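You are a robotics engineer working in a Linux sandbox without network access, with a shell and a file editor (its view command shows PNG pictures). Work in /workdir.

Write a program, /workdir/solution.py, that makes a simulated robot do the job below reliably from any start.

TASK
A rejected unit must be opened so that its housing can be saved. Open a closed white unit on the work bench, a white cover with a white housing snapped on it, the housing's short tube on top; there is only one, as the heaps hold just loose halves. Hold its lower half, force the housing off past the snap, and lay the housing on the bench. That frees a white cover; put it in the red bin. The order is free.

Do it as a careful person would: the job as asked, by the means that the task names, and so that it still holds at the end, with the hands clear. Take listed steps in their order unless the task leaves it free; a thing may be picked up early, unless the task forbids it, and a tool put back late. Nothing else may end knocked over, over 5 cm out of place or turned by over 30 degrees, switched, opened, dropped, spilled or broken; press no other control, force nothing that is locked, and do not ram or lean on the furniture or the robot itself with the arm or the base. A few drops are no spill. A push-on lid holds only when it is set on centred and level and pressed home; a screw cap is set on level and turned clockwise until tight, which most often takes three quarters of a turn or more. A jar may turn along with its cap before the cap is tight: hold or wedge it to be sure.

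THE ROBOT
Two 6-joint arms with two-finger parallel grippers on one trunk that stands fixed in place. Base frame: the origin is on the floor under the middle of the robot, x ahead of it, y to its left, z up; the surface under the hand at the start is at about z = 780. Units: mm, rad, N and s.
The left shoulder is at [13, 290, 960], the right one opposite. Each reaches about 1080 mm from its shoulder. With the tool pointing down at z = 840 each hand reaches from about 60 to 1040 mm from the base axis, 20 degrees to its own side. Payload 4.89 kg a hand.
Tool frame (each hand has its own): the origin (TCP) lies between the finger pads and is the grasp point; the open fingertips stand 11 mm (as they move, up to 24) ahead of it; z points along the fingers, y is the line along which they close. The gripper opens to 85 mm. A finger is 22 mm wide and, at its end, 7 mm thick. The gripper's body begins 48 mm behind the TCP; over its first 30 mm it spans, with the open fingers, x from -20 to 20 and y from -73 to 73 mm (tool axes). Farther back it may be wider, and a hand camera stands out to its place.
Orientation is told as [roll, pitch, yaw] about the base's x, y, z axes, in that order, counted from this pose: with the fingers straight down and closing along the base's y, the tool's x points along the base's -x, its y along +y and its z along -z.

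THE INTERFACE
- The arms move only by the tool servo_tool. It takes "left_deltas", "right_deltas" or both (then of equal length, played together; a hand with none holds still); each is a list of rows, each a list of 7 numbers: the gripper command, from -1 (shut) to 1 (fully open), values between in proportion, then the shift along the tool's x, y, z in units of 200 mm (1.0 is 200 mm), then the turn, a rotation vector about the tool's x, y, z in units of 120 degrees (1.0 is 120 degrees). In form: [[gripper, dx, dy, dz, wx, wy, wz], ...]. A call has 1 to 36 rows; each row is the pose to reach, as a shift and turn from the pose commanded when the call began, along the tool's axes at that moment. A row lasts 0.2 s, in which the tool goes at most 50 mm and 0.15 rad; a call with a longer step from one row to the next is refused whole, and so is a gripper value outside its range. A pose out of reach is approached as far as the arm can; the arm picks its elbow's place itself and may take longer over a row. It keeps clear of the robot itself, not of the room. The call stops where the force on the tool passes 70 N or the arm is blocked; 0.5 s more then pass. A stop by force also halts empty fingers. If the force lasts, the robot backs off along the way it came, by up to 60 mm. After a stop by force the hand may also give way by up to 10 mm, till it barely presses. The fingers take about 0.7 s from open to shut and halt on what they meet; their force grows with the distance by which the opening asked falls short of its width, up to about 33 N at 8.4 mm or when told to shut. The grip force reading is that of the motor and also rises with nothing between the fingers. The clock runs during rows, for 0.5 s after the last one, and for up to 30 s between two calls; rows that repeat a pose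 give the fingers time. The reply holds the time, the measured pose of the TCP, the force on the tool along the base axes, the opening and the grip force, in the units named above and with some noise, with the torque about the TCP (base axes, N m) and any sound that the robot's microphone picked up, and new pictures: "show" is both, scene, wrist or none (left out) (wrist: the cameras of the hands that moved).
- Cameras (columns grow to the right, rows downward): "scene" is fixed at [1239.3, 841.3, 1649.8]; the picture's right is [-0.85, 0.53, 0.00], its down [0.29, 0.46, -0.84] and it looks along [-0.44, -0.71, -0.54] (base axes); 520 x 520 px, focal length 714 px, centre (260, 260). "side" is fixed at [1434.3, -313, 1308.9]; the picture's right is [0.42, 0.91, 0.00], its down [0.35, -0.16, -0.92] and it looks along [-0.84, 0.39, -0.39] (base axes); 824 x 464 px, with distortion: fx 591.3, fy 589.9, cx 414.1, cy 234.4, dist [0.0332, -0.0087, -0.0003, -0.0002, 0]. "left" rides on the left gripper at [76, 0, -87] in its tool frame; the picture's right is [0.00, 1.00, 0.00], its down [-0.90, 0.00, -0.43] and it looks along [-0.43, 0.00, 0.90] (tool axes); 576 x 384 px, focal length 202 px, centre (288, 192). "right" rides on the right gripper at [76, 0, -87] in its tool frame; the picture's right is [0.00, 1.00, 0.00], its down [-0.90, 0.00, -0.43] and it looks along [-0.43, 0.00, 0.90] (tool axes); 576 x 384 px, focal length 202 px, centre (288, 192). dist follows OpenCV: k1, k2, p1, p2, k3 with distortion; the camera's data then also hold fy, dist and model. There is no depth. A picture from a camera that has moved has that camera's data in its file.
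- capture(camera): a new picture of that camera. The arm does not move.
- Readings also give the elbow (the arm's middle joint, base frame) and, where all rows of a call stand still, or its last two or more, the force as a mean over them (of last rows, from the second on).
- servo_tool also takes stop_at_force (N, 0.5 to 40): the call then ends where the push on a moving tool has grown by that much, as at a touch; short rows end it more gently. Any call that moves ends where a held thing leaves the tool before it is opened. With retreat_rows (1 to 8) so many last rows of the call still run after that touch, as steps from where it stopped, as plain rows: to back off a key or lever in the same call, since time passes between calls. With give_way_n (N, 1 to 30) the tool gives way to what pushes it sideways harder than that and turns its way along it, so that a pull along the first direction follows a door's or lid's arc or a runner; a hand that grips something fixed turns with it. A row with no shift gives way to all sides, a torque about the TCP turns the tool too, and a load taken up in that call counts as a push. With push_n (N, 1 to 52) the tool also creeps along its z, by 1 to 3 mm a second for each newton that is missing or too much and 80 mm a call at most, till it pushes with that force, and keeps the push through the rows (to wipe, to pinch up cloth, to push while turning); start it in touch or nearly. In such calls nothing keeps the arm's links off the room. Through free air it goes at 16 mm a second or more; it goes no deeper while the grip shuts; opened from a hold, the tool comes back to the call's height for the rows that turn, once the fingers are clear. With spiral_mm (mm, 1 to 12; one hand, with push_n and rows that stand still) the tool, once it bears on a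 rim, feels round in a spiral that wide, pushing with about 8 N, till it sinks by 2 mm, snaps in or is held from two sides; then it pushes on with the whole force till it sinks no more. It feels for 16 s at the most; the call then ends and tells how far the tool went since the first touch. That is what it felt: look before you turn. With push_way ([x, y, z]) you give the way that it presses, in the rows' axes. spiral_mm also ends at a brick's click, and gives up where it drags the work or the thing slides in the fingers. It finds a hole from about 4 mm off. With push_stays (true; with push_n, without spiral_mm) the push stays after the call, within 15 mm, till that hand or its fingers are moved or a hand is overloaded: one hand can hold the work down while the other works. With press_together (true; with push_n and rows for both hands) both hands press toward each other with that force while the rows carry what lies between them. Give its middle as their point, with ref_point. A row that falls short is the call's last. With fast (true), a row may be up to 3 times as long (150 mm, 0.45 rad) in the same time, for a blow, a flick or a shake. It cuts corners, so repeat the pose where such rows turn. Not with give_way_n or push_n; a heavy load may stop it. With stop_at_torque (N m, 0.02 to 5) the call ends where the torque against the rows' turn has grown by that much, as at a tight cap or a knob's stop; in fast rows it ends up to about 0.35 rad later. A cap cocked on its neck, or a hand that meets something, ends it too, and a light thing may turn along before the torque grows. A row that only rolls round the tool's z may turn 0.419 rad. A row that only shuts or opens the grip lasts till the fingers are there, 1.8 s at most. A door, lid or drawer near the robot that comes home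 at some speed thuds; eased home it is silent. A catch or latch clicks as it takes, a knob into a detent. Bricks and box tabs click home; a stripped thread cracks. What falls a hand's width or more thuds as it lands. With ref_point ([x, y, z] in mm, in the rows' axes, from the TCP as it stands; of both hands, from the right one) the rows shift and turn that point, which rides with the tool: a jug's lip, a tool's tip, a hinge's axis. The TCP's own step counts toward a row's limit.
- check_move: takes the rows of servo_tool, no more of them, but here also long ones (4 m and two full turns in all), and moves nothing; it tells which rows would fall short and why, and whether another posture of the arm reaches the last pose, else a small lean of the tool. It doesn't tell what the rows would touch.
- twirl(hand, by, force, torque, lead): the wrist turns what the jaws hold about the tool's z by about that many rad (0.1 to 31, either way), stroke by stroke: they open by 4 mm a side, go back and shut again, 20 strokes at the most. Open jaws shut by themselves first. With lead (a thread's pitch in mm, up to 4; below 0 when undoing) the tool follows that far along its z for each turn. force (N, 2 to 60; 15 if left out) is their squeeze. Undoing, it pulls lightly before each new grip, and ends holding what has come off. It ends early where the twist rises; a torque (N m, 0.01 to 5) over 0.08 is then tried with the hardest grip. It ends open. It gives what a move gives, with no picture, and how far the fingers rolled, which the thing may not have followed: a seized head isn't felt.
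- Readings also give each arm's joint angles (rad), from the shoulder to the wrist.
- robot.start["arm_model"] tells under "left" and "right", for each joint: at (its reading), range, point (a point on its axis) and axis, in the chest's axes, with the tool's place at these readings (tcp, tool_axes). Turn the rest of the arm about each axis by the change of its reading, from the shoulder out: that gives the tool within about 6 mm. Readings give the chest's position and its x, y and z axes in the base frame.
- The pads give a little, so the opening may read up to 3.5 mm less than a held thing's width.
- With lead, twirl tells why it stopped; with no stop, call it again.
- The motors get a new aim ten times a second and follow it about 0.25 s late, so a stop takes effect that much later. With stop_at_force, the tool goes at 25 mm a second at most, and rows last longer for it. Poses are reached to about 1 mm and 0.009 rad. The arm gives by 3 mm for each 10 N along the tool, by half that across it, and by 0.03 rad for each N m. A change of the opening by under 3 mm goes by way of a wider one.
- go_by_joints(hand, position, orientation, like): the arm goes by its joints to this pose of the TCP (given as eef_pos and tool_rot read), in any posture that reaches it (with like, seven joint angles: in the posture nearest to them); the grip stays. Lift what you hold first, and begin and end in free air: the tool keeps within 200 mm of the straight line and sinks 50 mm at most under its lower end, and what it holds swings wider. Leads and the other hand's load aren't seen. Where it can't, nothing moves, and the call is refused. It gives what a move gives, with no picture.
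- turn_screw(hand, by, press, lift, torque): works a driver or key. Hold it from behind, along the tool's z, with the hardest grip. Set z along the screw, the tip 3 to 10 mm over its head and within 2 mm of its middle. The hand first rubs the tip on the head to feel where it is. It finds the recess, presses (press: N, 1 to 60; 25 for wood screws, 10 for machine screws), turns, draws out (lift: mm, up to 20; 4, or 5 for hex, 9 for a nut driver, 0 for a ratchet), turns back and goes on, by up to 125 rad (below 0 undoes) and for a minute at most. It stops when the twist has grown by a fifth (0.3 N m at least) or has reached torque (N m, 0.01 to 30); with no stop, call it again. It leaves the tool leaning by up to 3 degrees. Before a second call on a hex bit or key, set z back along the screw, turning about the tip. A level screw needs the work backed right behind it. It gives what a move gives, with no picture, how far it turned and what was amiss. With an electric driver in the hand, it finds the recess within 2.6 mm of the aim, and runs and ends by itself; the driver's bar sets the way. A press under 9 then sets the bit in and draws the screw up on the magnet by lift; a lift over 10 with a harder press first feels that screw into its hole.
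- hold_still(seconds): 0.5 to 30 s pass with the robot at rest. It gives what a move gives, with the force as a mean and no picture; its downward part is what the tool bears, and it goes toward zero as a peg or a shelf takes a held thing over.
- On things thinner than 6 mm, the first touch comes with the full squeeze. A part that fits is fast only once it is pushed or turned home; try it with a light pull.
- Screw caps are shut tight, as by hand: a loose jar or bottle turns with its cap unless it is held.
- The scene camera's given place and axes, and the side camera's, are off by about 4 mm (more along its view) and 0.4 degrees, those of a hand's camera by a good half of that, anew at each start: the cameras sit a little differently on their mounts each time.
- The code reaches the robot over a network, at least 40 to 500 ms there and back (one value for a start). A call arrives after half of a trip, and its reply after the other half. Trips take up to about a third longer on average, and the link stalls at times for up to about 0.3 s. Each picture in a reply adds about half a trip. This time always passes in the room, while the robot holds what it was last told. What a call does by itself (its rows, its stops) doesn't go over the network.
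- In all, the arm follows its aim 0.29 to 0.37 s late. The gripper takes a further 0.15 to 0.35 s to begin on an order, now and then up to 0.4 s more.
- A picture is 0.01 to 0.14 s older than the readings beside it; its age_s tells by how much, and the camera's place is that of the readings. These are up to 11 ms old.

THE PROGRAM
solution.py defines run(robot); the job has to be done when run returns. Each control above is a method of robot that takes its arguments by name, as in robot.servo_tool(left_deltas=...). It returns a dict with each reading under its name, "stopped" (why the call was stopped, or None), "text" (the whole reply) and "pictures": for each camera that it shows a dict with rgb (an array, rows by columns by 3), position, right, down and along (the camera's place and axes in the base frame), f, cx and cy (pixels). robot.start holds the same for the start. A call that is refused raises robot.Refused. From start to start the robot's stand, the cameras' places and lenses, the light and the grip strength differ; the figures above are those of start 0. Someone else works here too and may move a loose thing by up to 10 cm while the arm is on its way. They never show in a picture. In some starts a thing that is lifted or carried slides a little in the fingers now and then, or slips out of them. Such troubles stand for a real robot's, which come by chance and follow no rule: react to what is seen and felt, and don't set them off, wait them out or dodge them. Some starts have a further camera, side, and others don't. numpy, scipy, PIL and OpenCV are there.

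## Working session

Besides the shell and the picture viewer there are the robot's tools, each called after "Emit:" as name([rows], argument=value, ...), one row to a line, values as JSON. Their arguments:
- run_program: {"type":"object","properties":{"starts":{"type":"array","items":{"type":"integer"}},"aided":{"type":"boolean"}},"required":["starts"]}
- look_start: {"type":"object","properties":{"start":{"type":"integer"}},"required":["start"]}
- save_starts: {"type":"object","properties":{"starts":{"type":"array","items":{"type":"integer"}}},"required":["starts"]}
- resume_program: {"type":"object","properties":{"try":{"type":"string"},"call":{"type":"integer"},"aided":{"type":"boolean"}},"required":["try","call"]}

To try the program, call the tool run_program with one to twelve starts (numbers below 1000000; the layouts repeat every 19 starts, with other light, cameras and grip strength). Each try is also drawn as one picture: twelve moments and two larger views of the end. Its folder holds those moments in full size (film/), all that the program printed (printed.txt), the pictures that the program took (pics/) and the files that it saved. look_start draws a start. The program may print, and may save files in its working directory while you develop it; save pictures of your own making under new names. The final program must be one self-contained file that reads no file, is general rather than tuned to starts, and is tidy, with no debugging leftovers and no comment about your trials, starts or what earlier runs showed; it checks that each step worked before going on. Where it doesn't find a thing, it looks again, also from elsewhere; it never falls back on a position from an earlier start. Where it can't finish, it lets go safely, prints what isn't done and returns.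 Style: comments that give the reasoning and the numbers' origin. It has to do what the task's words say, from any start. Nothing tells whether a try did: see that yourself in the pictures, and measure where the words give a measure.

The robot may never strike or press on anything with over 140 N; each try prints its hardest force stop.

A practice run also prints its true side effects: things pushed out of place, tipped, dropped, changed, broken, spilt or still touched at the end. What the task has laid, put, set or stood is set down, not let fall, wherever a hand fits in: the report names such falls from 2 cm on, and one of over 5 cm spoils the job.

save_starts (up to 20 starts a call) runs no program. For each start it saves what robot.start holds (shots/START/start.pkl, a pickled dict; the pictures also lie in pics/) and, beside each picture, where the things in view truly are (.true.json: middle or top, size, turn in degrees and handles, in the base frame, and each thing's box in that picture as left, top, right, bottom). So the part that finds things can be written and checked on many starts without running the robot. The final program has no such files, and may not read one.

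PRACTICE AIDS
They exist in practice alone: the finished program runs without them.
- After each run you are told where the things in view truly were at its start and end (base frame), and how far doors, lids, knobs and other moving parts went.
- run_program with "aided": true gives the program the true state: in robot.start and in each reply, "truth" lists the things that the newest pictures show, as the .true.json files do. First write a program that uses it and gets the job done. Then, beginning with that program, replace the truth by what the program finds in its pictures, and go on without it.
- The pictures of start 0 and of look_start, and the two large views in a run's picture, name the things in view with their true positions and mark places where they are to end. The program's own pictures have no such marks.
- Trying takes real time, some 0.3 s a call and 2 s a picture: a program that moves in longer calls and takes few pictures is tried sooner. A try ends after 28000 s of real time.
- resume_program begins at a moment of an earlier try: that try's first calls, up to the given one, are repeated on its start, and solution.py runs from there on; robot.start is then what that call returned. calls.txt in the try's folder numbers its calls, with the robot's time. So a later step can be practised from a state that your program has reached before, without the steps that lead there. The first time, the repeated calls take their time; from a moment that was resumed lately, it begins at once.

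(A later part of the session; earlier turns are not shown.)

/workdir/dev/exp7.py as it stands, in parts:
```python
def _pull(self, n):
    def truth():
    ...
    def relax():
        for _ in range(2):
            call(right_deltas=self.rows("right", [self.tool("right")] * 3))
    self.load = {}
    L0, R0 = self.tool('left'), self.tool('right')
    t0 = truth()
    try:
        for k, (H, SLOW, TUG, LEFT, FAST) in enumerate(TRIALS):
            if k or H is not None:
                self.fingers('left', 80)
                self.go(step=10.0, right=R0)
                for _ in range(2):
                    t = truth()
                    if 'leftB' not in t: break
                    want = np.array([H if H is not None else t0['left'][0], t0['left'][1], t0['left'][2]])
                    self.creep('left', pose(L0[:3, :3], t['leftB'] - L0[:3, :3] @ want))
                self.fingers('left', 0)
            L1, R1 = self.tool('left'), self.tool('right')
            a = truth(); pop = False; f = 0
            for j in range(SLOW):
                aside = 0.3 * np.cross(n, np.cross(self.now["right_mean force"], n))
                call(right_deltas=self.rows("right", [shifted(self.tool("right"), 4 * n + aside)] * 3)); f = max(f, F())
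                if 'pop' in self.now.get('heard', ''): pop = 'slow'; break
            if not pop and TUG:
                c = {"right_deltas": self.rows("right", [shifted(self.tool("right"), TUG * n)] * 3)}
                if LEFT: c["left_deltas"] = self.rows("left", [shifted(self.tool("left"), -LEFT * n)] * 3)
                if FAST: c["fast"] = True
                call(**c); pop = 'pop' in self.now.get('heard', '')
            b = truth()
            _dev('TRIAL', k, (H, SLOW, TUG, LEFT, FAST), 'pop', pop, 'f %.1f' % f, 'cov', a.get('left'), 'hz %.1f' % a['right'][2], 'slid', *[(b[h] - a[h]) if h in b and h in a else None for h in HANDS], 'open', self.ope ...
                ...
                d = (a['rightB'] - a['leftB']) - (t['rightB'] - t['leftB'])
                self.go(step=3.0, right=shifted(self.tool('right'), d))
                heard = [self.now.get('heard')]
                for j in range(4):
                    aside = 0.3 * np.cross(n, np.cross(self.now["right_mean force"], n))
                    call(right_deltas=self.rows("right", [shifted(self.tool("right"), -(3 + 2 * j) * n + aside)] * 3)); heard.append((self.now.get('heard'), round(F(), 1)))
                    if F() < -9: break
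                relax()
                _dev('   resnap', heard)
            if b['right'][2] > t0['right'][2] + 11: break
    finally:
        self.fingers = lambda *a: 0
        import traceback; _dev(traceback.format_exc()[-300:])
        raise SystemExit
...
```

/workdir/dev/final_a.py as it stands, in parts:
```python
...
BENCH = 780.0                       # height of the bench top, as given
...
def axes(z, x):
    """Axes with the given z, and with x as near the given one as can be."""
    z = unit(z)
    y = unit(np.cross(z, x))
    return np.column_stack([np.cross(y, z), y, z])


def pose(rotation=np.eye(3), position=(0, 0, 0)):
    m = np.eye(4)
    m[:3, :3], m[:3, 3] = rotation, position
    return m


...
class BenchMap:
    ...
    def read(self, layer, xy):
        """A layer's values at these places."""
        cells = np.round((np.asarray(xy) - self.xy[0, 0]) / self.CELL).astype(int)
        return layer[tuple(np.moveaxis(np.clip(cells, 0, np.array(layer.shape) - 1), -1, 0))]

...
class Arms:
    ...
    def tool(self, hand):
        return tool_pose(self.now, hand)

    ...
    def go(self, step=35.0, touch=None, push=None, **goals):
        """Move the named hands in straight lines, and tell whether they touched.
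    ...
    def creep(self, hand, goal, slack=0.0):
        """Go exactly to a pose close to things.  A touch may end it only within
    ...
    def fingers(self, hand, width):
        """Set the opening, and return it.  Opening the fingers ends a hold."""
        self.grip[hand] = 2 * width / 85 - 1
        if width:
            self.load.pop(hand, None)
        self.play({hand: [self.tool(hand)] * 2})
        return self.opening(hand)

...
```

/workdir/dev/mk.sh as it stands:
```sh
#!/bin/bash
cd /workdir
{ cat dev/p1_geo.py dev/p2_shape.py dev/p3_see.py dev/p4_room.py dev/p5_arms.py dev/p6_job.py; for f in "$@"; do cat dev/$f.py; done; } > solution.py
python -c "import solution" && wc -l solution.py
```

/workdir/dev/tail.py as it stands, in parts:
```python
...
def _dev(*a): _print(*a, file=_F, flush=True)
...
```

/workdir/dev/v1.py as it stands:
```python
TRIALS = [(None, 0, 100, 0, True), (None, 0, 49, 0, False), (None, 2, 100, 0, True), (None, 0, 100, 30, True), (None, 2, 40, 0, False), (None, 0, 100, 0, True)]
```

Emit:
run_program(starts=[46,110], aided=true)

```text
start 46: the program ran to its end; ended at 98 s after 62 calls; force stops 0; side effects: belt cover is still touched; belt housing is still touched; picture: runs/042_start46/film.png
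truly, at the start (base frame, mm): plastic cover middle [541.0, -157.0, 789.0], turned -89.0 degrees; reject bin middle [850.0, 115.0, 842.0], turned -90.0 degrees; spray bottle trigger middle [720.0, -353.0, 1005.0], turned to -0.0 degrees (shut 0.0, open 20.0); plastic housing middle [545.0, -147.0, 814.0], turned -89.0 degrees; spray bottle middle [720.0, -390.0, 915.0], turned -90.0 degrees; ink pad middle [729.0, -250.0, 784.0], turned -90.0 degrees
truly, at the end (base frame, mm): plastic cover middle [521.0, 13.0, 834.0], turned -91.0 degrees; reject bin middle [850.0, 115.0, 842.0], turned -90.0 degrees; plastic housing middle [521.0, -3.0, 858.0], turned -91.0 degrees; empty tape core middle [680.0, 0.0, 785.0], turned -90.0 degrees; lot card middle [735.0, -105.0, 781.0], turned -87.0 degrees; rubber stamp middle [800.0, -10.0, 819.0], turned -90.0 degrees; ink pad middle [729.0, -250.0, 784.0], turned -90.0 degrees; ink pad lid middle [803.0, -250.0, 783.0], turned to -0.0 degrees (shut 180.0, open 0.0); black pawl middle [829.0, 257.0, 782.0], turned -14.0 degrees; black pawl middle [840.0, 245.0, 788.0], turned -120.0 degrees; black pawl middle [851.0, 235.0, 786.0], turned -125.0 degrees; black pawl middle [844.0, 259.0, 786.0], turned -135.0 degrees; black pawl middle [835.0, 271.0, 784.0], turned -79.0 degrees; black pawl middle [863.0, 231.0, 785.0], turned -113.0 degrees; black pawl middle [853.0, 248.0, 782.0], turned 84.0 degrees; black pawl middle [836.0, 283.0, 786.0], turned -158.0 degrees
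truly, parts that move: spray bottle trigger turns from 0 (shut) to 20 (open) degrees: -0 at the start, -0 to -0 on the way, -0 at the end; ink pad lid turns from 180 (shut) to 0 (open) degrees: -0 at the start, -0 to -0 on the way, -0 at the end
Setback: the unit slipped out of the right hand

start 110: the program ran to its end; ended at 92 s after 52 calls; force stops 0; side effects: belt cover is still touched; belt housing is still touched; picture: runs/042_start110/film.png
truly, at the start (base frame, mm): plastic cover middle [541.0, -157.0, 789.0], turned -89.0 degrees; reject bin middle [850.0, 115.0, 842.0], turned -90.0 degrees; spray bottle trigger middle [720.0, -353.0, 1005.0], turned to -0.0 degrees (shut 0.0, open 20.0); plastic housing middle [545.0, -147.0, 814.0], turned -89.0 degrees; spray bottle middle [720.0, -390.0, 915.0], turned -90.0 degrees; plastic cover middle [755.0, 367.0, 805.0], turned -71.0 degrees; plastic cover middle [800.0, 366.0, 809.0], turned -25.0 degrees; plastic cover middle [831.0, 435.0, 854.0], turned 115.0 degrees; plastic cover middle [774.0, 431.0, 802.0], turned -127.0 degrees; ink pad middle [729.0, -250.0, 784.0], turned -90.0 degrees
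truly, at the end (base frame, mm): plastic cover middle [529.0, 16.0, 833.0], turned -90.0 degrees; reject bin middle [850.0, 115.0, 842.0], turned -90.0 degrees; plastic housing middle [529.0, -1.0, 856.0], turned -90.0 degrees; empty tape core middle [680.0, 0.0, 785.0], turned -90.0 degrees; lot card middle [735.0, -105.0, 781.0], turned -87.0 degrees; rubber stamp middle [800.0, -10.0, 819.0], turned -90.0 degrees; ink pad middle [729.0, -250.0, 784.0], turned -90.0 degrees; ink pad lid middle [803.0, -250.0, 783.0], turned to -0.0 degrees (shut 180.0, open 0.0); spray bottle trigger middle [720.0, -353.0, 1005.0], turned to -0.0 degrees (shut 0.0, open 20.0); plastic cover middle [755.0, 367.0, 805.0], turned -71.0 degrees; spray bottle middle [720.0, -390.0, 915.0], turned -90.0 degrees; plastic cover middle [800.0, 366.0, 809.0], turned -25.0 degrees; open plastic bag middle [897.0, 255.0, 794.0]
truly, parts that move: spray bottle trigger turns from 0 (shut) to 20 (open) degrees: -0 at the start, -0 to -0 on the way, -0 at the end; ink pad lid turns from 180 (shut) to 0 (open) degrees: -0 at the start, -0 to -0 on the way, -0 at the end
```

```bash
cd /workdir && for d in runs/042_*; do echo == $d; grep -E 'miss|TRIAL|resnap|Error|Setback' $d/dev.txt | cut -c1-260; done
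```

```text
== runs/042_start110
 66.9 miss 0.9 tcp [ -0.1   9.1 -45.8]
TRIAL 0 (None, 0, 100, 0, True) pop False f 0.0 cov [-1.5  0.3 16.9] hz 18.3 slid None [-0.3  0.8  9.2] open 13.7 25.7
TRIAL 1 (None, 0, 49, 0, False) pop True f 0.0 cov [-1.6  0.7 17.2] hz 27.1 slid [-5.   0.1 -0.1] [-0.8 -0.1  7.9] open 63.9 25.7
KeyError: 'right_mean force'
== runs/042_start46
 35.3 >> Setback: the unit slipped out of the right hand
 90.6 miss -1.3 tcp [ -0.2   8.9 -46.3]
TRIAL 0 (None, 0, 100, 0, True) pop True f 0.0 cov [-3.3 -0.1 15.3] hz 18.8 slid [-1.7 -0.2 -0.1] [ 1.  -0.9  3.5] open 63.8 25.7
KeyError: 'right_mean force'
```

```bash
cd /workdir && sed -i 's/self.now\["right_mean force"\]/self.now.get("right_mean force", self.now["right_ft_force"])/' dev/exp7.py && echo 'TRIALS = [(-4.5, 0, 100, 0, True), (-4.5, 0, 49, 0, False), (-3.5, 0, 100, 0, True), (-5.5, 0, 100, 0, True), (-4.5, 2, 40, 0, False), (-2.5, 0, 100, 0, True), (-4.5, 4, 0, 0, False)]' > dev/v1.py; dev/mk.sh tail exp7 v1; rm -f dev.txt
```

```text
1428 solution.py
```

Emit:
run_program(starts=[46,110], aided=true)

```text
start 46: the program ran to its end; ended at 63 s after 43 calls; force stops 0; side effects: belt cover is still touched; belt housing is still touched; picture: runs/043_start46/film.png
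truly, at the start (base frame, mm): plastic cover middle [541.0, -157.0, 789.0], turned -89.0 degrees; reject bin middle [850.0, 115.0, 842.0], turned -90.0 degrees; spray bottle trigger middle [720.0, -353.0, 1005.0], turned to -0.0 degrees (shut 0.0, open 20.0); plastic housing middle [545.0, -147.0, 814.0], turned -89.0 degrees; spray bottle middle [720.0, -390.0, 915.0], turned -90.0 degrees; ink pad middle [729.0, -250.0, 784.0], turned -90.0 degrees
truly, at the end (base frame, mm): plastic cover middle [559.0, 3.0, 815.0], turned -55.0 degrees; reject bin middle [850.0, 115.0, 842.0], turned -90.0 degrees; plastic housing middle [530.0, -55.0, 916.0], turned -89.0 degrees; empty tape core middle [680.0, 0.0, 785.0], turned -90.0 degrees; lot card middle [735.0, -105.0, 781.0], turned -87.0 degrees; rubber stamp middle [800.0, -10.0, 819.0], turned -90.0 degrees; ink pad middle [729.0, -250.0, 784.0], turned -90.0 degrees; spray bottle trigger middle [720.0, -353.0, 1005.0], turned to -0.0 degrees (shut 0.0, open 20.0); ink pad lid middle [803.0, -250.0, 783.0], turned to -0.0 degrees (shut 180.0, open 0.0); spray bottle middle [720.0, -390.0, 915.0], turned -90.0 degrees; black pawl middle [829.0, 257.0, 782.0], turned -14.0 degrees; black pawl middle [840.0, 245.0, 788.0], turned -120.0 degrees; black pawl middle [851.0, 235.0, 786.0], turned -125.0 degrees; black pawl middle [844.0, 259.0, 786.0], turned -135.0 degrees; black pawl middle [835.0, 271.0, 784.0], turned -79.0 degrees; black pawl middle [863.0, 231.0, 785.0], turned -113.0 degrees
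truly, parts that move: spray bottle trigger turns from 0 (shut) to 20 (open) degrees: -0 at the start, -0 to -0 on the way, -0 at the end; ink pad lid turns from 180 (shut) to 0 (open) degrees: -0 at the start, -0 to -0 on the way, -0 at the end

start 110: the program ran to its end; ended at 84 s after 47 calls; force stops 0; side effects: belt cover is still touched; belt housing is still touched; picture: runs/043_start110/film.png
truly, at the start (base frame, mm): plastic cover middle [541.0, -157.0, 789.0], turned -89.0 degrees; reject bin middle [850.0, 115.0, 842.0], turned -90.0 degrees; spray bottle trigger middle [720.0, -353.0, 1005.0], turned to -0.0 degrees (shut 0.0, open 20.0); plastic housing middle [545.0, -147.0, 814.0], turned -89.0 degrees; spray bottle middle [720.0, -390.0, 915.0], turned -90.0 degrees; plastic cover middle [755.0, 367.0, 805.0], turned -71.0 degrees; plastic cover middle [800.0, 366.0, 809.0], turned -25.0 degrees; plastic cover middle [831.0, 435.0, 854.0], turned 115.0 degrees; plastic cover middle [774.0, 431.0, 802.0], turned -127.0 degrees; ink pad middle [729.0, -250.0, 784.0], turned -90.0 degrees
truly, at the end (base frame, mm): plastic cover middle [553.0, 6.0, 815.0], turned -47.0 degrees; reject bin middle [850.0, 115.0, 842.0], turned -90.0 degrees; plastic housing middle [526.0, -59.0, 917.0], turned -89.0 degrees; empty tape core middle [680.0, 0.0, 785.0], turned -90.0 degrees; lot card middle [735.0, -105.0, 781.0], turned -87.0 degrees; rubber stamp middle [800.0, -10.0, 819.0], turned -90.0 degrees; ink pad middle [729.0, -250.0, 784.0], turned -90.0 degrees; spray bottle trigger middle [720.0, -353.0, 1005.0], turned to -0.0 degrees (shut 0.0, open 20.0); ink pad lid middle [803.0, -250.0, 783.0], turned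 to -0.0 degrees (shut 180.0, open 0.0); spray bottle middle [720.0, -390.0, 915.0], turned -90.0 degrees; plastic cover middle [755.0, 367.0, 805.0], turned -71.0 degrees; open plastic bag middle [897.0, 255.0, 794.0]; plastic cover middle [800.0, 366.0, 809.0], turned -25.0 degrees
truly, parts that move: spray bottle trigger turns from 0 (shut) to 20 (open) degrees: -0 at the start, -0 to -0 on the way, -0 at the end; ink pad lid turns from 180 (shut) to 0 (open) degrees: -0 at the start, -0 to -0 on the way, -0 at the end
```

```bash
cd /workdir && for d in runs/043_*; do echo == $d; grep -E 'miss|TRIAL|resnap|Error|Setback' $d/dev.txt | sed 's/np.float64//g' | cut -c1-200; done
```

```text
== runs/043_start110
 65.2 miss 0.5 tcp [  0.3   8.6 -46.5]
TRIAL 0 (-4.5, 0, 100, 0, True) pop True f 0.0 cov [-4.   0.2 17.2] hz 17.8 slid [ 9.5 23.9 18.7] [0.4 0.7 4.2] open 25.7 25.5
== runs/043_start46
 53.4 miss -1.3 tcp [ -0.8   8.9 -47. ]
TRIAL 0 (-4.5, 0, 100, 0, True) pop True f 0.0 cov [-4.7 -0.1 15.4] hz 19.0 slid [ 5.2 28.8 22.4] [-0.4 -0.2  1.2] open 34.3 25.4
```

```bash
cd /workdir && echo 'TRIALS = [(-3, 2, 40, 0, False), (-3, 2, 25, 0, False), (-3, 0, 49, 0, False), (-3, 2, 49, 0, False), (-3, 2, 80, 0, True), (-3, 2, 40, 40, False), (-3, 2, 40, 0, False)]' > dev/v1.py; dev/mk.sh tail exp7 v1; rm -f dev.txt
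```

```text
1428 solution.py
```

Emit:
run_program(starts=[46,110,113], aided=true)

```text
start 46: the program ran to its end; ended at 110 s after 87 calls; force stops 0; side effects: belt housing is still touched; picture: runs/044_start46/film.png
truly, at the start (base frame, mm): plastic cover middle [541.0, -157.0, 789.0], turned -89.0 degrees; reject bin middle [850.0, 115.0, 842.0], turned -90.0 degrees; spray bottle trigger middle [720.0, -353.0, 1005.0], turned to -0.0 degrees (shut 0.0, open 20.0); plastic housing middle [545.0, -147.0, 814.0], turned -89.0 degrees; spray bottle middle [720.0, -390.0, 915.0], turned -90.0 degrees; ink pad middle [729.0, -250.0, 784.0], turned -90.0 degrees
truly, at the end (base frame, mm): plastic cover middle [532.0, -7.0, 858.0], turned -88.0 degrees; reject bin middle [850.0, 115.0, 842.0], turned -90.0 degrees; plastic housing middle [531.0, -24.0, 880.0], turned -88.0 degrees; empty tape core middle [680.0, 0.0, 785.0], turned -90.0 degrees; lot card middle [735.0, -105.0, 781.0], turned -87.0 degrees; rubber stamp middle [800.0, -10.0, 819.0], turned -90.0 degrees; ink pad middle [729.0, -250.0, 784.0], turned -90.0 degrees; ink pad lid middle [803.0, -250.0, 783.0], turned to -0.0 degrees (shut 180.0, open 0.0); black pawl middle [829.0, 257.0, 782.0], turned -14.0 degrees; spray bottle trigger middle [720.0, -353.0, 1005.0], turned to -0.0 degrees (shut 0.0, open 20.0); black pawl middle [840.0, 245.0, 788.0], turned -120.0 degrees; black pawl middle [851.0, 235.0, 786.0], turned -125.0 degrees; black pawl middle [844.0, 259.0, 786.0], turned -135.0 degrees; black pawl middle [835.0, 271.0, 784.0], turned -79.0 degrees; black pawl middle [863.0, 231.0, 785.0], turned -113.0 degrees; black pawl middle [853.0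, 248.0, 782.0], turned 84.0 degrees
truly, parts that move: spray bottle trigger turns from 0 (shut) to 20 (open) degrees: -0 at the start, -0 to -0 on the way, -0 at the end; ink pad lid turns from 180 (shut) to 0 (open) degrees: -0 at the start, -0 to -0 on the way, -0 at the end

start 110: the program ran to its end; ended at 114 s after 68 calls; force stops 0; side effects: belt cover is still touched; belt housing is still touched; picture: runs/044_start110/film.png
truly, at the start (base frame, mm): plastic cover middle [541.0, -157.0, 789.0], turned -89.0 degrees; reject bin middle [850.0, 115.0, 842.0], turned -90.0 degrees; spray bottle trigger middle [720.0, -353.0, 1005.0], turned to -0.0 degrees (shut 0.0, open 20.0); plastic housing middle [545.0, -147.0, 814.0], turned -89.0 degrees; spray bottle middle [720.0, -390.0, 915.0], turned -90.0 degrees; plastic cover middle [755.0, 367.0, 805.0], turned -71.0 degrees; plastic cover middle [800.0, 366.0, 809.0], turned -25.0 degrees; plastic cover middle [831.0, 435.0, 854.0], turned 115.0 degrees; plastic cover middle [774.0, 431.0, 802.0], turned -127.0 degrees; ink pad middle [729.0, -250.0, 784.0], turned -90.0 degrees
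truly, at the end (base frame, mm): plastic cover middle [528.0, 18.0, 831.0], turned -90.0 degrees; reject bin middle [850.0, 115.0, 842.0], turned -90.0 degrees; plastic housing middle [527.0, 2.0, 854.0], turned -89.0 degrees; empty tape core middle [680.0, 0.0, 785.0], turned -90.0 degrees; lot card middle [735.0, -105.0, 781.0], turned -87.0 degrees; rubber stamp middle [800.0, -10.0, 819.0], turned -90.0 degrees; ink pad middle [729.0, -250.0, 784.0], turned -90.0 degrees; ink pad lid middle [803.0, -250.0, 783.0], turned to -0.0 degrees (shut 180.0, open 0.0); spray bottle trigger middle [720.0, -353.0, 1005.0], turned to -0.0 degrees (shut 0.0, open 20.0); plastic cover middle [755.0, 367.0, 805.0], turned -71.0 degrees; spray bottle middle [720.0, -390.0, 915.0], turned -90.0 degrees; plastic cover middle [800.0, 366.0, 809.0], turned -25.0 degrees; open plastic bag middle [897.0, 255.0, 794.0]
truly, parts that move: spray bottle trigger turns from 0 (shut) to 20 (open) degrees: -0 at the start, -0 to -0 on the way, -0 at the end; ink pad lid turns from 180 (shut) to 0 (open) degrees: -0 at the start, -0 to -0 on the way, -0 at the end

start 113: the program ran to its end; ended at 155 s after 129 calls; force stops 0; side effects: belt housing is still touched; picture: runs/044_start113/film.png
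truly, at the start (base frame, mm): plastic cover middle [541.0, -157.0, 789.0], turned -89.0 degrees; reject bin middle [850.0, 115.0, 842.0], turned -90.0 degrees; spray bottle trigger middle [720.0, -353.0, 1005.0], turned to -0.0 degrees (shut 0.0, open 20.0); plastic housing middle [545.0, -147.0, 814.0], turned -89.0 degrees; spray bottle middle [720.0, -390.0, 915.0], turned -90.0 degrees; plastic cover middle [755.0, 367.0, 805.0], turned -71.0 degrees; ink pad middle [729.0, -250.0, 784.0], turned -90.0 degrees; plastic cover middle [800.0, 366.0, 809.0], turned -25.0 degrees; plastic cover middle [831.0, 435.0, 854.0], turned 115.0 degrees; plastic cover middle [774.0, 431.0, 802.0], turned -127.0 degrees; black pawl middle [829.0, 257.0, 782.0], turned -14.0 degrees; lot card middle [735.0, -105.0, 781.0], turned -87.0 degrees; black pawl middle [836.0, 283.0, 786.0], turned -158.0 degrees; black pawl middle [835.0, 271.0, 784.0], turned -79.0 degrees; black pawl middle [844.0, 259.0, 786.0], turned -135.0 degrees; empty tape core middle [680.0, 0.0, 785.0], turned -90.0 degrees
truly, at the end (base frame, mm): plastic cover middle [531.0, -31.0, 876.0], turned -84.0 degrees; reject bin middle [850.0, 115.0, 842.0], turned -90.0 degrees; plastic housing middle [530.0, -47.0, 899.0], turned -75.0 degrees; empty tape core middle [680.0, 0.0, 785.0], turned -90.0 degrees; lot card middle [735.0, -105.0, 781.0], turned -87.0 degrees; rubber stamp middle [800.0, -10.0, 819.0], turned -90.0 degrees; ink pad middle [729.0, -250.0, 784.0], turned -90.0 degrees; spray bottle trigger middle [720.0, -353.0, 1005.0], turned to -0.0 degrees (shut 0.0, open 20.0); ink pad lid middle [803.0, -250.0, 783.0], turned to -0.0 degrees (shut 180.0, open 0.0); black pawl middle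 [829.0, 257.0, 782.0], turned -14.0 degrees; spray bottle middle [720.0, -390.0, 915.0], turned -90.0 degrees; black pawl middle [844.0, 259.0, 786.0], turned -135.0 degrees; black pawl middle [835.0, 271.0, 784.0], turned -79.0 degrees; black pawl middle [836.0, 283.0, 786.0], turned -158.0 degrees; black pawl middle [848.0, 275.0, 782.0], turned -97.0 degrees; plastic cover middle [755.0, 367.0, 805.0], turned -71.0 degrees
truly, parts that move: spray bottle trigger turns from 0 (shut) to 20 (open) degrees: -0 at the start, -0 to -0 on the way, -0 at the end; ink pad lid turns from 180 (shut) to 0 (open) degrees: -0 at the start, -0 to -0 on the way, -0 at the end
```

```bash
cd /workdir && for d in runs/044_*; do echo == $d; grep -E 'miss|TRIAL|resnap|Error|Setback' $d/dev.txt | sed 's/np.float64//g' | cut -c1-200; done
```

```text
== runs/044_start110
 65.2 miss 0.6 tcp [  0.    9.5 -46.3]
TRIAL 0 (-3, 2, 40, 0, False) pop False f 11.1 cov [-3.3  0.4 18.5] hz 17.9 slid [-35.5  -0.8  -1.1] [-0.1  0.8  6.8] open 29.9 25.6
TRIAL 1 (-3, 2, 25, 0, False) pop True f 10.4 cov [-3.2  0.6 17.3] hz 24.3 slid [-3.4 -0.5 -0.3] [ 0.7  0.5 11.3] open 63.7 25.6
   resnap [None, (None, (-6.0)), ('snap', (-11.8))]
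== runs/044_start113
 52.9 miss 4.8 tcp [  0.1   8.6 -46.3]
TRIAL 0 (-3, 2, 40, 0, False) pop True f 11.4 cov [-2.6  0.2 20.5] hz 17.8 slid [ 0.3 -0.1 -0.5] [-0.9  0.1  0.9] open 64.1 25.8
   resnap [None, (None, (-5.7)), ('snap', (-12.0))]
TRIAL 1 (-3, 2, 25, 0, False) pop True f 10.8 cov [-3.   0.  21.4] hz 18.4 slid [-0.1  0.1 -0.4] [ 0.1 -0.2  0.4] open 64.0 25.8
   resnap [None, ('snap', (-7.1)), (None, (-12.3))]
TRIAL 2 (-3, 0, 49, 0, False) pop False f 0.0 cov [-3.7  0.  21.5] hz 17.7 slid [-39.9   0.7  -1.7] [-0.4  0.3  6.8] open 29.3 25.2
TRIAL 3 (-3, 2, 49, 0, False) pop True f 12.1 cov [-4.  -0.5 22. ] hz 24.2 slid [-2.1  1.3 -1. ] [-0.2 -0.   4.7] open 64.0 25.2
   resnap [None, (None, (-4.8)), ('snap', (-9.7))]
TRIAL 4 (-3, 2, 80, 0, True) pop False f 10.7 cov [-1.1  0.3 21.2] hz 28.0 slid None [-1.   0.5  7.1] open 43.1 25.2
== runs/044_start46
 55.0 miss -1.5 tcp [ -0.4   9.1 -47.2]
TRIAL 0 (-3, 2, 40, 0, False) pop True f 11.0 cov [-3.3  0.3 15.1] hz 17.3 slid [-2.1 -0.8 -0.6] [ 0.4 -1.   3.1] open 64.2 25.8
   resnap [None, (None, (-4.4)), ('snap', (-10.5))]
TRIAL 1 (-3, 2, 25, 0, False) pop False f 10.6 cov [-3.8 -0.3 16. ] hz 20.7 slid [-26.9   1.4  -1.9] [ 1.  -0.   4.1] open 24.5 25.8
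TRIAL 2 (-3, 0, 49, 0, False) pop False f 0.0 cov [-3.5  0.3 15.3] hz 24.8 slid [-39.1   2.3  -0.3] [-0.5 -0.5  5.3] open 20.2 25.8
```

```bash
cd /workdir && ls -d runs/03[3-9]* | tr '\n' ' '; for d in runs/036_* runs/037_*; do echo == $d; grep -E ' (pull|tug) F ' $d/dev.txt | cut -c1-110 | head -14; done
```

```text
runs/033_start106 runs/033_start107 runs/033_start108 runs/033_start109 runs/033_start110 runs/033_start111 runs/033_start112 runs/033_start113 runs/033_start114 runs/033_start31 runs/033_start46 runs/033_start50 runs/034_start109 runs/034_start110 runs/034_start113 runs/035_start109 runs/035_start50 runs/036_start110 runs/036_start113 runs/036_start31 runs/037_start110 runs/037_start113 runs/037_start31 runs/037_start46 runs/038_start110 runs/038_start113 runs/038_start46 runs/039_start110 runs/039_start113 runs/039_start46 == runs/036_start110
 66.2 pull F [-0.6 -0.9  5.9] rel [ 0.3 -1.7  0.4] 64.1 25.8 20.5 None
 67.8 pull F [-1.  -0.9 11.4] rel [ 0.1 -1.9  0.5] 64.1 25.8 20.8 None
 69.4 tug F [-0.1  0.7  2.3] rel [-0.5 -1.8 25.1] 64.1 25.8 20.3 pop
== runs/036_start113
119.8 pull F [-0.9  0.9  5.2] rel [ 1.1 -2.7  0.4] 63.9 25.5 20.8 None
121.1 pull F [-2.2 -0.3 12.4] rel [ 0.8 -2.7  0.5] 63.9 25.5 21.0 None
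122.4 tug F [ 0.5  0.3 -0.3] rel [-0.3 -2.  25.3] 63.9 25.5 21.0 pop
== runs/036_start31
 51.9 pull F [-1.8 -0.3  5.8] rel [ 0.7 -1.1  1.2] 64.3 25.6 22.7 None
 53.1 pull F [-2.3 -0.9 10.6] rel [ 0.4 -1.1  1.3] 64.3 25.6 23.0 None
 54.4 tug F [ 0.2 -0.  -0.4] rel [-0.6 -0.2 24.6] 64.3 25.6 22.9 pop
== runs/037_start110
 78.6 pull F [0.4 0.1 5.1] rel [ 0.3  0.1 -0.4] 64.3 63.9 20.8 None
 80.3 pull F [-0.1 -1.  10.6] rel [ 0.2 -0.4 -0.4] 64.3 63.9 20.6 None
 81.9 pull F [-0.1 -2.7 12.9] rel [ 0.2 -0.5 -0.1] 64.3 63.9 20.3 None
 83.6 pull F [-0.4 -2.3 14.6] rel [ 0.2 -0.5  0. ] 64.3 63.9 20.9 None
 85.2 pull F [-2.1 -1.8 15.7] rel [ 0.2 -0.5  0.2] 64.3 63.9 20.7 None
 86.9 pull F [-1.4 -2.5 15.9] rel [ 0.3 -0.9  1.4] 64.3 63.9 20.6 None
 88.5 pull F [-1.4 -1.3 16.3] rel [ 0.5 -0.7  2.1] 64.3 63.9 20.9 None
 90.2 pull F [-1.  -0.6 16. ] rel [ 0.2 -1.   2.8] 64.3 63.9 20.8 None
 91.8 pull F [-1.2 -0.6 15.8] rel [ 0.5 -0.9  3.6] 64.3 63.9 19.5 None
 93.5 pull F [-1.  -0.9 15.9] rel [ 0.3 -1.2  4.3] 64.3 63.9 20.4 None
183.7 pull F [0.1 0.1 5. ] rel [ 0.2 -0.7  0.2] 63.9 63.9 20.4 None
185.3 pull F [-0.6  0.2 10.2] rel [ 0.1 -0.8  0.3] 63.9 63.9 21.0 None
186.9 pull F [-1.3  0.1 12. ] rel [ 0.1 -0.9  0.3] 63.9 63.9 21.3 None
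188.6 pull F [-1.6  0.4 12.9] rel [-0.1 -0.9  0.3] 63.9 63.9 20.8 None
== runs/037_start113
 59.4 pull F [-2.2 -0.4  3.9] rel [ 0.2 -0.9  1.4] 63.8 64.0 20.7 None
 60.7 pull F [-2.4 -1.1  9.5] rel [-0.1 -1.2  1.2] 63.8 64.0 21.2 None
 62.3 pull F [-2.7 -1.3 10.7] rel [-0.  -1.3  1.4] 63.8 64.0 21.1 None
141.7 pull F [ 0.1 -0.1  6.1] rel [-0.  -0.1  0.2] 64.2 63.7 20.5 None
143.0 pull F [-1.6 -0.6 11.6] rel [ 0.2 -0.7 -0.2] 64.2 63.7 20.9 None
144.3 pull F [-1.  -0.7 12.4] rel [ 0.3 -0.7 -0.2] 64.2 63.7 20.6 None
145.7 pull F [-1.3 -1.  14.5] rel [ 0.1 -0.7  0.3] 64.2 63.7 21.0 None
147.0 pull F [-1.5 -1.  15.8] rel [ 0.1 -0.7  0.3] 64.2 63.7 20.9 None
148.3 pull F [-0.1  0.4  0.2] rel [ 0.  -0.8 12.6] 64.2 63.7 20.5 pop
== runs/037_start31
 56.8 pull F [-0.9 -1.2  4.9] rel [ 0.2 -0.2  0.2] 64.1 63.9 22.8 None
131.1 pull F [-0.3  0.1  5. ] rel [ 0.   0.3 -0.9] 63.9 64.0 22.6 None
132.4 pull F [-0.7 -0.2 11. ] rel [ 0.2  0.1 -1.1] 63.9 64.0 23.0 None
133.6 pull F [-3.  -0.1 12.2] rel [ 0.1  0.  -1.1] 63.9 64.0 22.5 None
134.8 pull F [-2.6 -0.3 14.9] rel [ 0.2 -0.1 -0.8] 63.9 64.0 22.8 None
136.1 pull F [-1.3 -1.5 15.9] rel [ 0.3 -0.1 -0.6] 63.9 64.0 23.0 None
137.3 pull F [-1.3 -1.2 16. ] rel [ 0.3 -0.1 -0.6] 63.9 64.0 22.4 None
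138.6 pull F [-0.  -0.1  0.2] rel [-0.2  0.7 13.1] 63.9 64.0 22.2 pop
== runs/037_start46
 65.1 pull F [-1.7  0.8  5.3] rel [ 0.1  0.6 -0.4] 64.0 64.1 20.6 None
 66.4 pull F [-2.8  0.1 11. ] rel [ 0.2  0.5 -0.6] 64.0 64.1 20.9 None
 67.7 pull F [-2.9 -0.2 12.2] rel [ 0.2  0.4 -0.5] 64.0 64.1 21.1 None
 69.0 pull F [-3.4  0.1 13.9] rel [-0.1 -0.1 -0.3] 64.0 64.1 20.5 None
 70.4 pull F [-3.9 -0.6 15.5] rel [-0.  -0.2  0.2] 64.0 64.1 21.1 None
 71.7 pull F [-4.3  0.3 15.7] rel [-0.4 -0.1  1.7] 64.0 64.1 20.7 None
 73.0 pull F [-4.5 -0.3 15.3] rel [-0.2 -0.3  2.6] 64.0 64.1 20.6 None
 74.3 pull F [-4.7  1.4 14.7] rel [-0.2 -0.1  3.1] 64.0 64.1 20.2 None
 75.7 pull F [-4.4 -0.1 15.1] rel [-0.2 -0.1  3.8] 64.0 64.1 20.1 None
151.1 pull F [-0.8 -1.4  3.2] rel [-0.2 -0.   0.5] 63.9 64.2 20.5 None
152.4 pull F [-2.2 -2.3  9.7] rel [ 0.2 -0.4  0.7] 63.9 64.2 20.8 None
153.8 pull F [-1.5 -3.1 10.9] rel [ 0.2 -0.4  0.8] 63.9 64.2 21.0 None
155.1 pull F [-1.  -2.5 12.5] rel [ 0.3 -0.5  0.6] 63.9 64.2 20.8 None
156.4 pull F [-1.8 -2.8 14.7] rel [ 0.3 -0.2  1. ] 63.9 64.2 20.8 None
```

```bash
cd /workdir && cat > dev/v1.py <<'EOF'
TIPPED = axes([0, -np.sin(np.radians(8)), np.cos(np.radians(8))], X)
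WORK_HEIGHT = BENCH + 210
TRIALS = [(None, 7, 0, 0, False), (-3, 7, 0, 0, False), (1, 7, 0, 0, False)]
EOF
sed -i "s/; f = max(f, F())$/; f = max(f, F()); _dev('      F', self.now.get('right_mean force'), self.tool('right')[:3,3] - self.tool('left')[:3,3])/" dev/exp7.py; dev/mk.sh tail exp7 v1; rm -f dev.txt
```

```text
1430 solution.py
```

Emit:
run_program(starts=[46,110], aided=true)

```text
start 46: the program ran to its end; ended at 130 s after 78 calls; force stops 0; side effects: belt cover is still touched; belt housing is still touched; picture: runs/045_start46/film.png
truly, at the start (base frame, mm): plastic cover middle [541.0, -157.0, 789.0], turned -89.0 degrees; reject bin middle [850.0, 115.0, 842.0], turned -90.0 degrees; spray bottle trigger middle [720.0, -353.0, 1005.0], turned to -0.0 degrees (shut 0.0, open 20.0); plastic housing middle [545.0, -147.0, 814.0], turned -89.0 degrees; spray bottle middle [720.0, -390.0, 915.0], turned -90.0 degrees; ink pad middle [729.0, -250.0, 784.0], turned -90.0 degrees
truly, at the end (base frame, mm): plastic cover middle [514.0, -12.0, 953.0], turned -90.0 degrees; reject bin middle [850.0, 115.0, 842.0], turned -90.0 degrees; plastic housing middle [514.0, -13.0, 981.0], turned -90.0 degrees; empty tape core middle [680.0, 0.0, 785.0], turned -90.0 degrees; lot card middle [735.0, -105.0, 781.0], turned -87.0 degrees; rubber stamp middle [800.0, -10.0, 819.0], turned -90.0 degrees; ink pad middle [729.0, -250.0, 784.0], turned -90.0 degrees; spray bottle trigger middle [720.0, -353.0, 1005.0], turned to -0.0 degrees (shut 0.0, open 20.0); ink pad lid middle [803.0, -250.0, 783.0], turned to -0.0 degrees (shut 180.0, open 0.0); black pawl middle [840.0, 245.0, 788.0], turned -120.0 degrees; black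 pawl middle [829.0, 257.0, 782.0], turned -14.0 degrees; black pawl middle [851.0, 235.0, 786.0], turned -125.0 degrees; black pawl middle [844.0, 259.0, 786.0], turned -135.0 degrees; black pawl middle [863.0, 231.0, 785.0], turned -113.0 degrees; black pawl middle [835.0, 271.0, 784.0], turned -79.0 degrees
truly, parts that move: spray bottle trigger turns from 0 (shut) to 20 (open) degrees: -0 at the start, -0 to -0 on the way, -0 at the end; ink pad lid turns from 180 (shut) to 0 (open) degrees: -0 at the start, -0 to -0 on the way, -0 at the end
Setback: the unit sits badly in the fingers; taking it afresh

start 110: the program ran to its end; ended at 77 s after 39 calls; force stops 0; side effects: belt cover is still touched; belt housing is still touched; picture: runs/045_start110/film.png
truly, at the start (base frame, mm): plastic cover middle [541.0, -157.0, 789.0], turned -89.0 degrees; reject bin middle [850.0, 115.0, 842.0], turned -90.0 degrees; spray bottle trigger middle [720.0, -353.0, 1005.0], turned to -0.0 degrees (shut 0.0, open 20.0); plastic housing middle [545.0, -147.0, 814.0], turned -89.0 degrees; spray bottle middle [720.0, -390.0, 915.0], turned -90.0 degrees; plastic cover middle [755.0, 367.0, 805.0], turned -71.0 degrees; plastic cover middle [800.0, 366.0, 809.0], turned -25.0 degrees; plastic cover middle [831.0, 435.0, 854.0], turned 115.0 degrees; plastic cover middle [774.0, 431.0, 802.0], turned -127.0 degrees; ink pad middle [729.0, -250.0, 784.0], turned -90.0 degrees
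truly, at the end (base frame, mm): plastic cover middle [527.0, -15.0, 953.0], turned -90.0 degrees; reject bin middle [850.0, 115.0, 842.0], turned -90.0 degrees; plastic housing middle [527.0, -16.0, 980.0], turned -90.0 degrees; empty tape core middle [680.0, 0.0, 785.0], turned -90.0 degrees; lot card middle [735.0, -105.0, 781.0], turned -87.0 degrees; rubber stamp middle [800.0, -10.0, 819.0], turned -90.0 degrees; ink pad middle [729.0, -250.0, 784.0], turned -90.0 degrees; spray bottle trigger middle [720.0, -353.0, 1005.0], turned to -0.0 degrees (shut 0.0, open 20.0); ink pad lid middle [803.0, -250.0, 783.0], turned to -0.0 degrees (shut 180.0, open 0.0); spray bottle middle [720.0, -390.0, 915.0], turned -90.0 degrees
truly, parts that move: spray bottle trigger turns from 0 (shut) to 20 (open) degrees: -0 at the start, -0 to -0 on the way, -0 at the end; ink pad lid turns from 180 (shut) to 0 (open) degrees: -0 at the start, -0 to -0 on the way, -0 at the end
```

```bash
cd /workdir && for d in runs/045_*; do echo == $d; grep -E 'miss|TRIAL|resnap|Error|Setback|      F' $d/dev.txt | sed 's/np.float64//g' | cut -c1-200 | head -40; done
```

```text
== runs/045_start110
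 63.3 miss -0.2 tcp [  0.2   9.4 -46.5]
      F [0.17, 0.36, -4.93] [  0.5 -15.1  47.7]
      F [-0.12, 1.83, -11.28] [  0.6 -14.7  47.7]
      F [-1.64, 1.0, -14.43] [  0.4 -16.5  50.5]
      F [-1.02, 0.38, -13.66] [  0.2 -17.1  55.8]
      F [-0.42, 1.2, -15.1] [  0.3 -18.3  57.6]
      F [0.05, 0.86, -13.26] [  0.2 -18.9  62.9]
      F [-0.87, 1.55, -13.64] [  0.4 -19.1  66.3]
TRIAL 0 (None, 7, 0, 0, False) pop False f 15.1 cov [-2.7 -0.5 16. ] hz 18.5 slid [-3.4  0.7 -0.4] [ 0.6 -0.6 16.7] open 63.9 25.6
== runs/045_start46
 62.9 >> Setback: the unit sits badly in the fingers; taking it afresh
120.0 miss -0.9 tcp [ -0.1   9.4 -46.3]
      F [2.57, 0.51, -4.73] [ -0.5 -14.5  47.5]
      F [0.34, 0.45, -11.66] [ -0.5 -14.7  47.5]
      F [-1.55, 0.21, -12.67] [ -0.3 -16.   50.8]
      F [-0.3, 0.14, -13.16] [ -0.5 -17.2  55.1]
      F [-0.15, 0.16, -12.75] [ -0.4 -17.9  59.8]
      F [0.01, 1.58, -12.64] [ -0.6 -19.   64.4]
      F [1.02, 0.92, -14.05] [ -0.4 -18.9  66.5]
TRIAL 0 (None, 7, 0, 0, False) pop False f 14.0 cov [-3.3  0.  15.5] hz 18.0 slid [-2.6  0.1 -1.2] [ 0.3 -0.2 16.5] open 64.0 25.8
```

```bash
cd /workdir && python - <<'EOF'
s = open('dev/exp7.py').read()
s = s.replace("; _dev('      F', self.now.get('right_mean force'), self.tool('right')[:3,3] - self.tool('left')[:3,3])", "")
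old = s[s.index("            if k or H is not None:"):s.index("            L1, R1 =")]
new = '''            def pinch(H):
                self.fingers('left', 80)
                self.go(step=10.0, right=R0)
                for _ in range(2):
                    t = truth()
                    if 'leftB' not in t: break
                    want = np.array([H if H is not None else t0['left'][0], t0['left'][1], t0['left'][2]])
                    self.creep('left', pose(L0[:3, :3], t['leftB'] - L0[:3, :3] @ want))
                self.fingers('left', 0)
            if k and truth()['right'][2] > t0['right'][2] + 3:
                pinch(1.0); self.fingers('right', 40)
                t = truth()
                self.creep('right', pose(R0[:3, :3], t['rightB'] - R0[:3, :3] @ t0['right']), slack=5)
                self.fingers('right', 0)
            if k or H is not None: pinch(H)
'''
s = s.replace(old, new).replace("            if b['right'][2] > t0['right'][2] + 11: break\n", "").replace("                _dev('   resnap', heard)\n", "                if 'snap' not in str(heard): _dev('   resnap', heard)\n")
open('dev/exp7.py', 'w').write(s)
EOF
echo 'TRIALS = [(-3, 0, 149, 0, True), (-3, 2, 149, 0, True), (-3, 2, 100, 0, True), (-3, 0, 100, 0, True), (-3, 2, 149, 20, True), (-3, 2, 70, 0, True)] * 2' > dev/v1.py; dev/mk.sh tail exp7 v1; rm -f dev.txt
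```

```text
1433 solution.py
```

Emit:
run_program(starts=[46,110,113], aided=true)

```text
start 46: the program ran to its end; ended at 118 s after 89 calls; force stops 0; side effects: belt housing is still touched; plastic cover was let fall 4 cm into its place; picture: runs/046_start46/film.png
truly, at the start (base frame, mm): plastic cover middle [541.0, -157.0, 789.0], turned -89.0 degrees; reject bin middle [850.0, 115.0, 842.0], turned -90.0 degrees; spray bottle trigger middle [720.0, -353.0, 1005.0], turned to -0.0 degrees (shut 0.0, open 20.0); plastic housing middle [545.0, -147.0, 814.0], turned -89.0 degrees; spray bottle middle [720.0, -390.0, 915.0], turned -90.0 degrees; ink pad middle [729.0, -250.0, 784.0], turned -90.0 degrees
truly, at the end (base frame, mm): plastic cover middle [530.0, 48.0, 789.0], turned -83.0 degrees; reject bin middle [850.0, 115.0, 842.0], turned -90.0 degrees; plastic housing middle [529.0, -1.0, 857.0], turned -87.0 degrees; empty tape core middle [680.0, 0.0, 785.0], turned -90.0 degrees; lot card middle [735.0, -105.0, 781.0], turned -87.0 degrees; rubber stamp middle [800.0, -10.0, 819.0], turned -90.0 degrees; ink pad middle [729.0, -250.0, 784.0], turned -90.0 degrees; black pawl middle [829.0, 257.0, 782.0], turned -14.0 degrees; black pawl middle [840.0, 245.0, 788.0], turned -120.0 degrees; black pawl middle [851.0, 235.0, 786.0], turned -125.0 degrees; black pawl middle [835.0, 271.0, 784.0], turned -79.0 degrees; black pawl middle [844.0, 259.0, 786.0], turned -135.0 degrees; ink pad lid middle [803.0, -250.0, 783.0], turned to -0.0 degrees (shut 180.0, open 0.0); black pawl middle [853.0, 248.0, 782.0], turned 84.0 degrees; black pawl middle [863.0, 231.0, 785.0], turned -113.0 degrees; black pawl middle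 [836.0, 283.0, 786.0], turned -158.0 degrees
truly, parts that move: spray bottle trigger turns from 0 (shut) to 20 (open) degrees: -0 at the start, -0 to -0 on the way, -0 at the end; ink pad lid turns from 180 (shut) to 0 (open) degrees: -0 at the start, -0 to -0 on the way, -0 at the end

start 110: the program ran to its end; ended at 549 s after 371 calls; force stops 0; side effects: belt cover is still touched; belt housing is still touched; picture: runs/046_start110/film.png
truly, at the start (base frame, mm): plastic cover middle [541.0, -157.0, 789.0], turned -89.0 degrees; reject bin middle [850.0, 115.0, 842.0], turned -90.0 degrees; spray bottle trigger middle [720.0, -353.0, 1005.0], turned to -0.0 degrees (shut 0.0, open 20.0); plastic housing middle [545.0, -147.0, 814.0], turned -89.0 degrees; spray bottle middle [720.0, -390.0, 915.0], turned -90.0 degrees; plastic cover middle [755.0, 367.0, 805.0], turned -71.0 degrees; plastic cover middle [800.0, 366.0, 809.0], turned -25.0 degrees; plastic cover middle [831.0, 435.0, 854.0], turned 115.0 degrees; plastic cover middle [774.0, 431.0, 802.0], turned -127.0 degrees; ink pad middle [729.0, -250.0, 784.0], turned -90.0 degrees
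truly, at the end (base frame, mm): plastic cover middle [530.0, 19.0, 835.0], turned -85.0 degrees; reject bin middle [850.0, 115.0, 842.0], turned -90.0 degrees; plastic housing middle [530.0, 1.0, 856.0], turned -85.0 degrees; empty tape core middle [680.0, 0.0, 785.0], turned -90.0 degrees; lot card middle [735.0, -105.0, 781.0], turned -87.0 degrees; rubber stamp middle [800.0, -10.0, 819.0], turned -90.0 degrees; ink pad middle [729.0, -250.0, 784.0], turned -90.0 degrees; ink pad lid middle [803.0, -250.0, 783.0], turned to -0.0 degrees (shut 180.0, open 0.0); plastic cover middle [755.0, 367.0, 805.0], turned -71.0 degrees; spray bottle trigger middle [720.0, -353.0, 1005.0], turned to -0.0 degrees (shut 0.0, open 20.0); spray bottle middle [720.0, -390.0, 915.0], turned -90.0 degrees; plastic cover middle [800.0, 366.0, 809.0], turned -25.0 degrees; open plastic bag middle [897.0, 255.0, 794.0]
truly, parts that move: spray bottle trigger turns from 0 (shut) to 20 (open) degrees: -0 at the start, -0 to -0 on the way, -0 at the end; ink pad lid turns from 180 (shut) to 0 (open) degrees: -0 at the start, -0 to -0 on the way, -0 at the end

start 113: the program ran to its end; ended at 305 s after 262 calls; force stops 0; side effects: belt housing is still touched; picture: runs/046_start113/film.png
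truly, at the start (base frame, mm): plastic cover middle [541.0, -157.0, 789.0], turned -89.0 degrees; reject bin middle [850.0, 115.0, 842.0], turned -90.0 degrees; spray bottle trigger middle [720.0, -353.0, 1005.0], turned to -0.0 degrees (shut 0.0, open 20.0); plastic housing middle [545.0, -147.0, 814.0], turned -89.0 degrees; spray bottle middle [720.0, -390.0, 915.0], turned -90.0 degrees; plastic cover middle [755.0, 367.0, 805.0], turned -71.0 degrees; ink pad middle [729.0, -250.0, 784.0], turned -90.0 degrees; plastic cover middle [800.0, 366.0, 809.0], turned -25.0 degrees; plastic cover middle [831.0, 435.0, 854.0], turned 115.0 degrees; plastic cover middle [774.0, 431.0, 802.0], turned -127.0 degrees; black pawl middle [829.0, 257.0, 782.0], turned -14.0 degrees; lot card middle [735.0, -105.0, 781.0], turned -87.0 degrees; black pawl middle [836.0, 283.0, 786.0], turned -158.0 degrees; black pawl middle [835.0, 271.0, 784.0], turned -79.0 degrees; black pawl middle [844.0, 259.0, 786.0], turned -135.0 degrees; empty tape core middle [680.0, 0.0, 785.0], turned -90.0 degrees
truly, at the end (base frame, mm): plastic cover middle [533.0, 35.0, 789.0], turned -88.0 degrees; reject bin middle [850.0, 115.0, 842.0], turned -90.0 degrees; plastic housing middle [523.0, 1.0, 851.0], turned -69.0 degrees; empty tape core middle [680.0, 0.0, 785.0], turned -90.0 degrees; lot card middle [735.0, -105.0, 781.0], turned -87.0 degrees; rubber stamp middle [800.0, -10.0, 819.0], turned -90.0 degrees; ink pad middle [729.0, -250.0, 784.0], turned -90.0 degrees; black pawl middle [829.0, 257.0, 782.0], turned -14.0 degrees; black pawl middle [835.0, 271.0, 784.0], turned -79.0 degrees; black pawl middle [844.0, 259.0, 786.0], turned -135.0 degrees; black pawl middle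 [836.0, 283.0, 786.0], turned -158.0 degrees; ink pad lid middle [803.0, -250.0, 783.0], turned to -0.0 degrees (shut 180.0, open 0.0); plastic cover middle [755.0, 367.0, 805.0], turned -71.0 degrees; black pawl middle [848.0, 275.0, 782.0], turned -97.0 degrees; black pawl middle [864.0, 257.0, 786.0], turned -82.0 degrees; black pawl middle [851.0, 280.0, 786.0], turned 66.0 degrees
truly, parts that move: spray bottle trigger turns from 0 (shut) to 20 (open) degrees: -0 at the start, -0 to -0 on the way, -0 at the end; ink pad lid turns from 180 (shut) to 0 (open) degrees: -0 at the start, -0 to -0 on the way, -0 at the end
```

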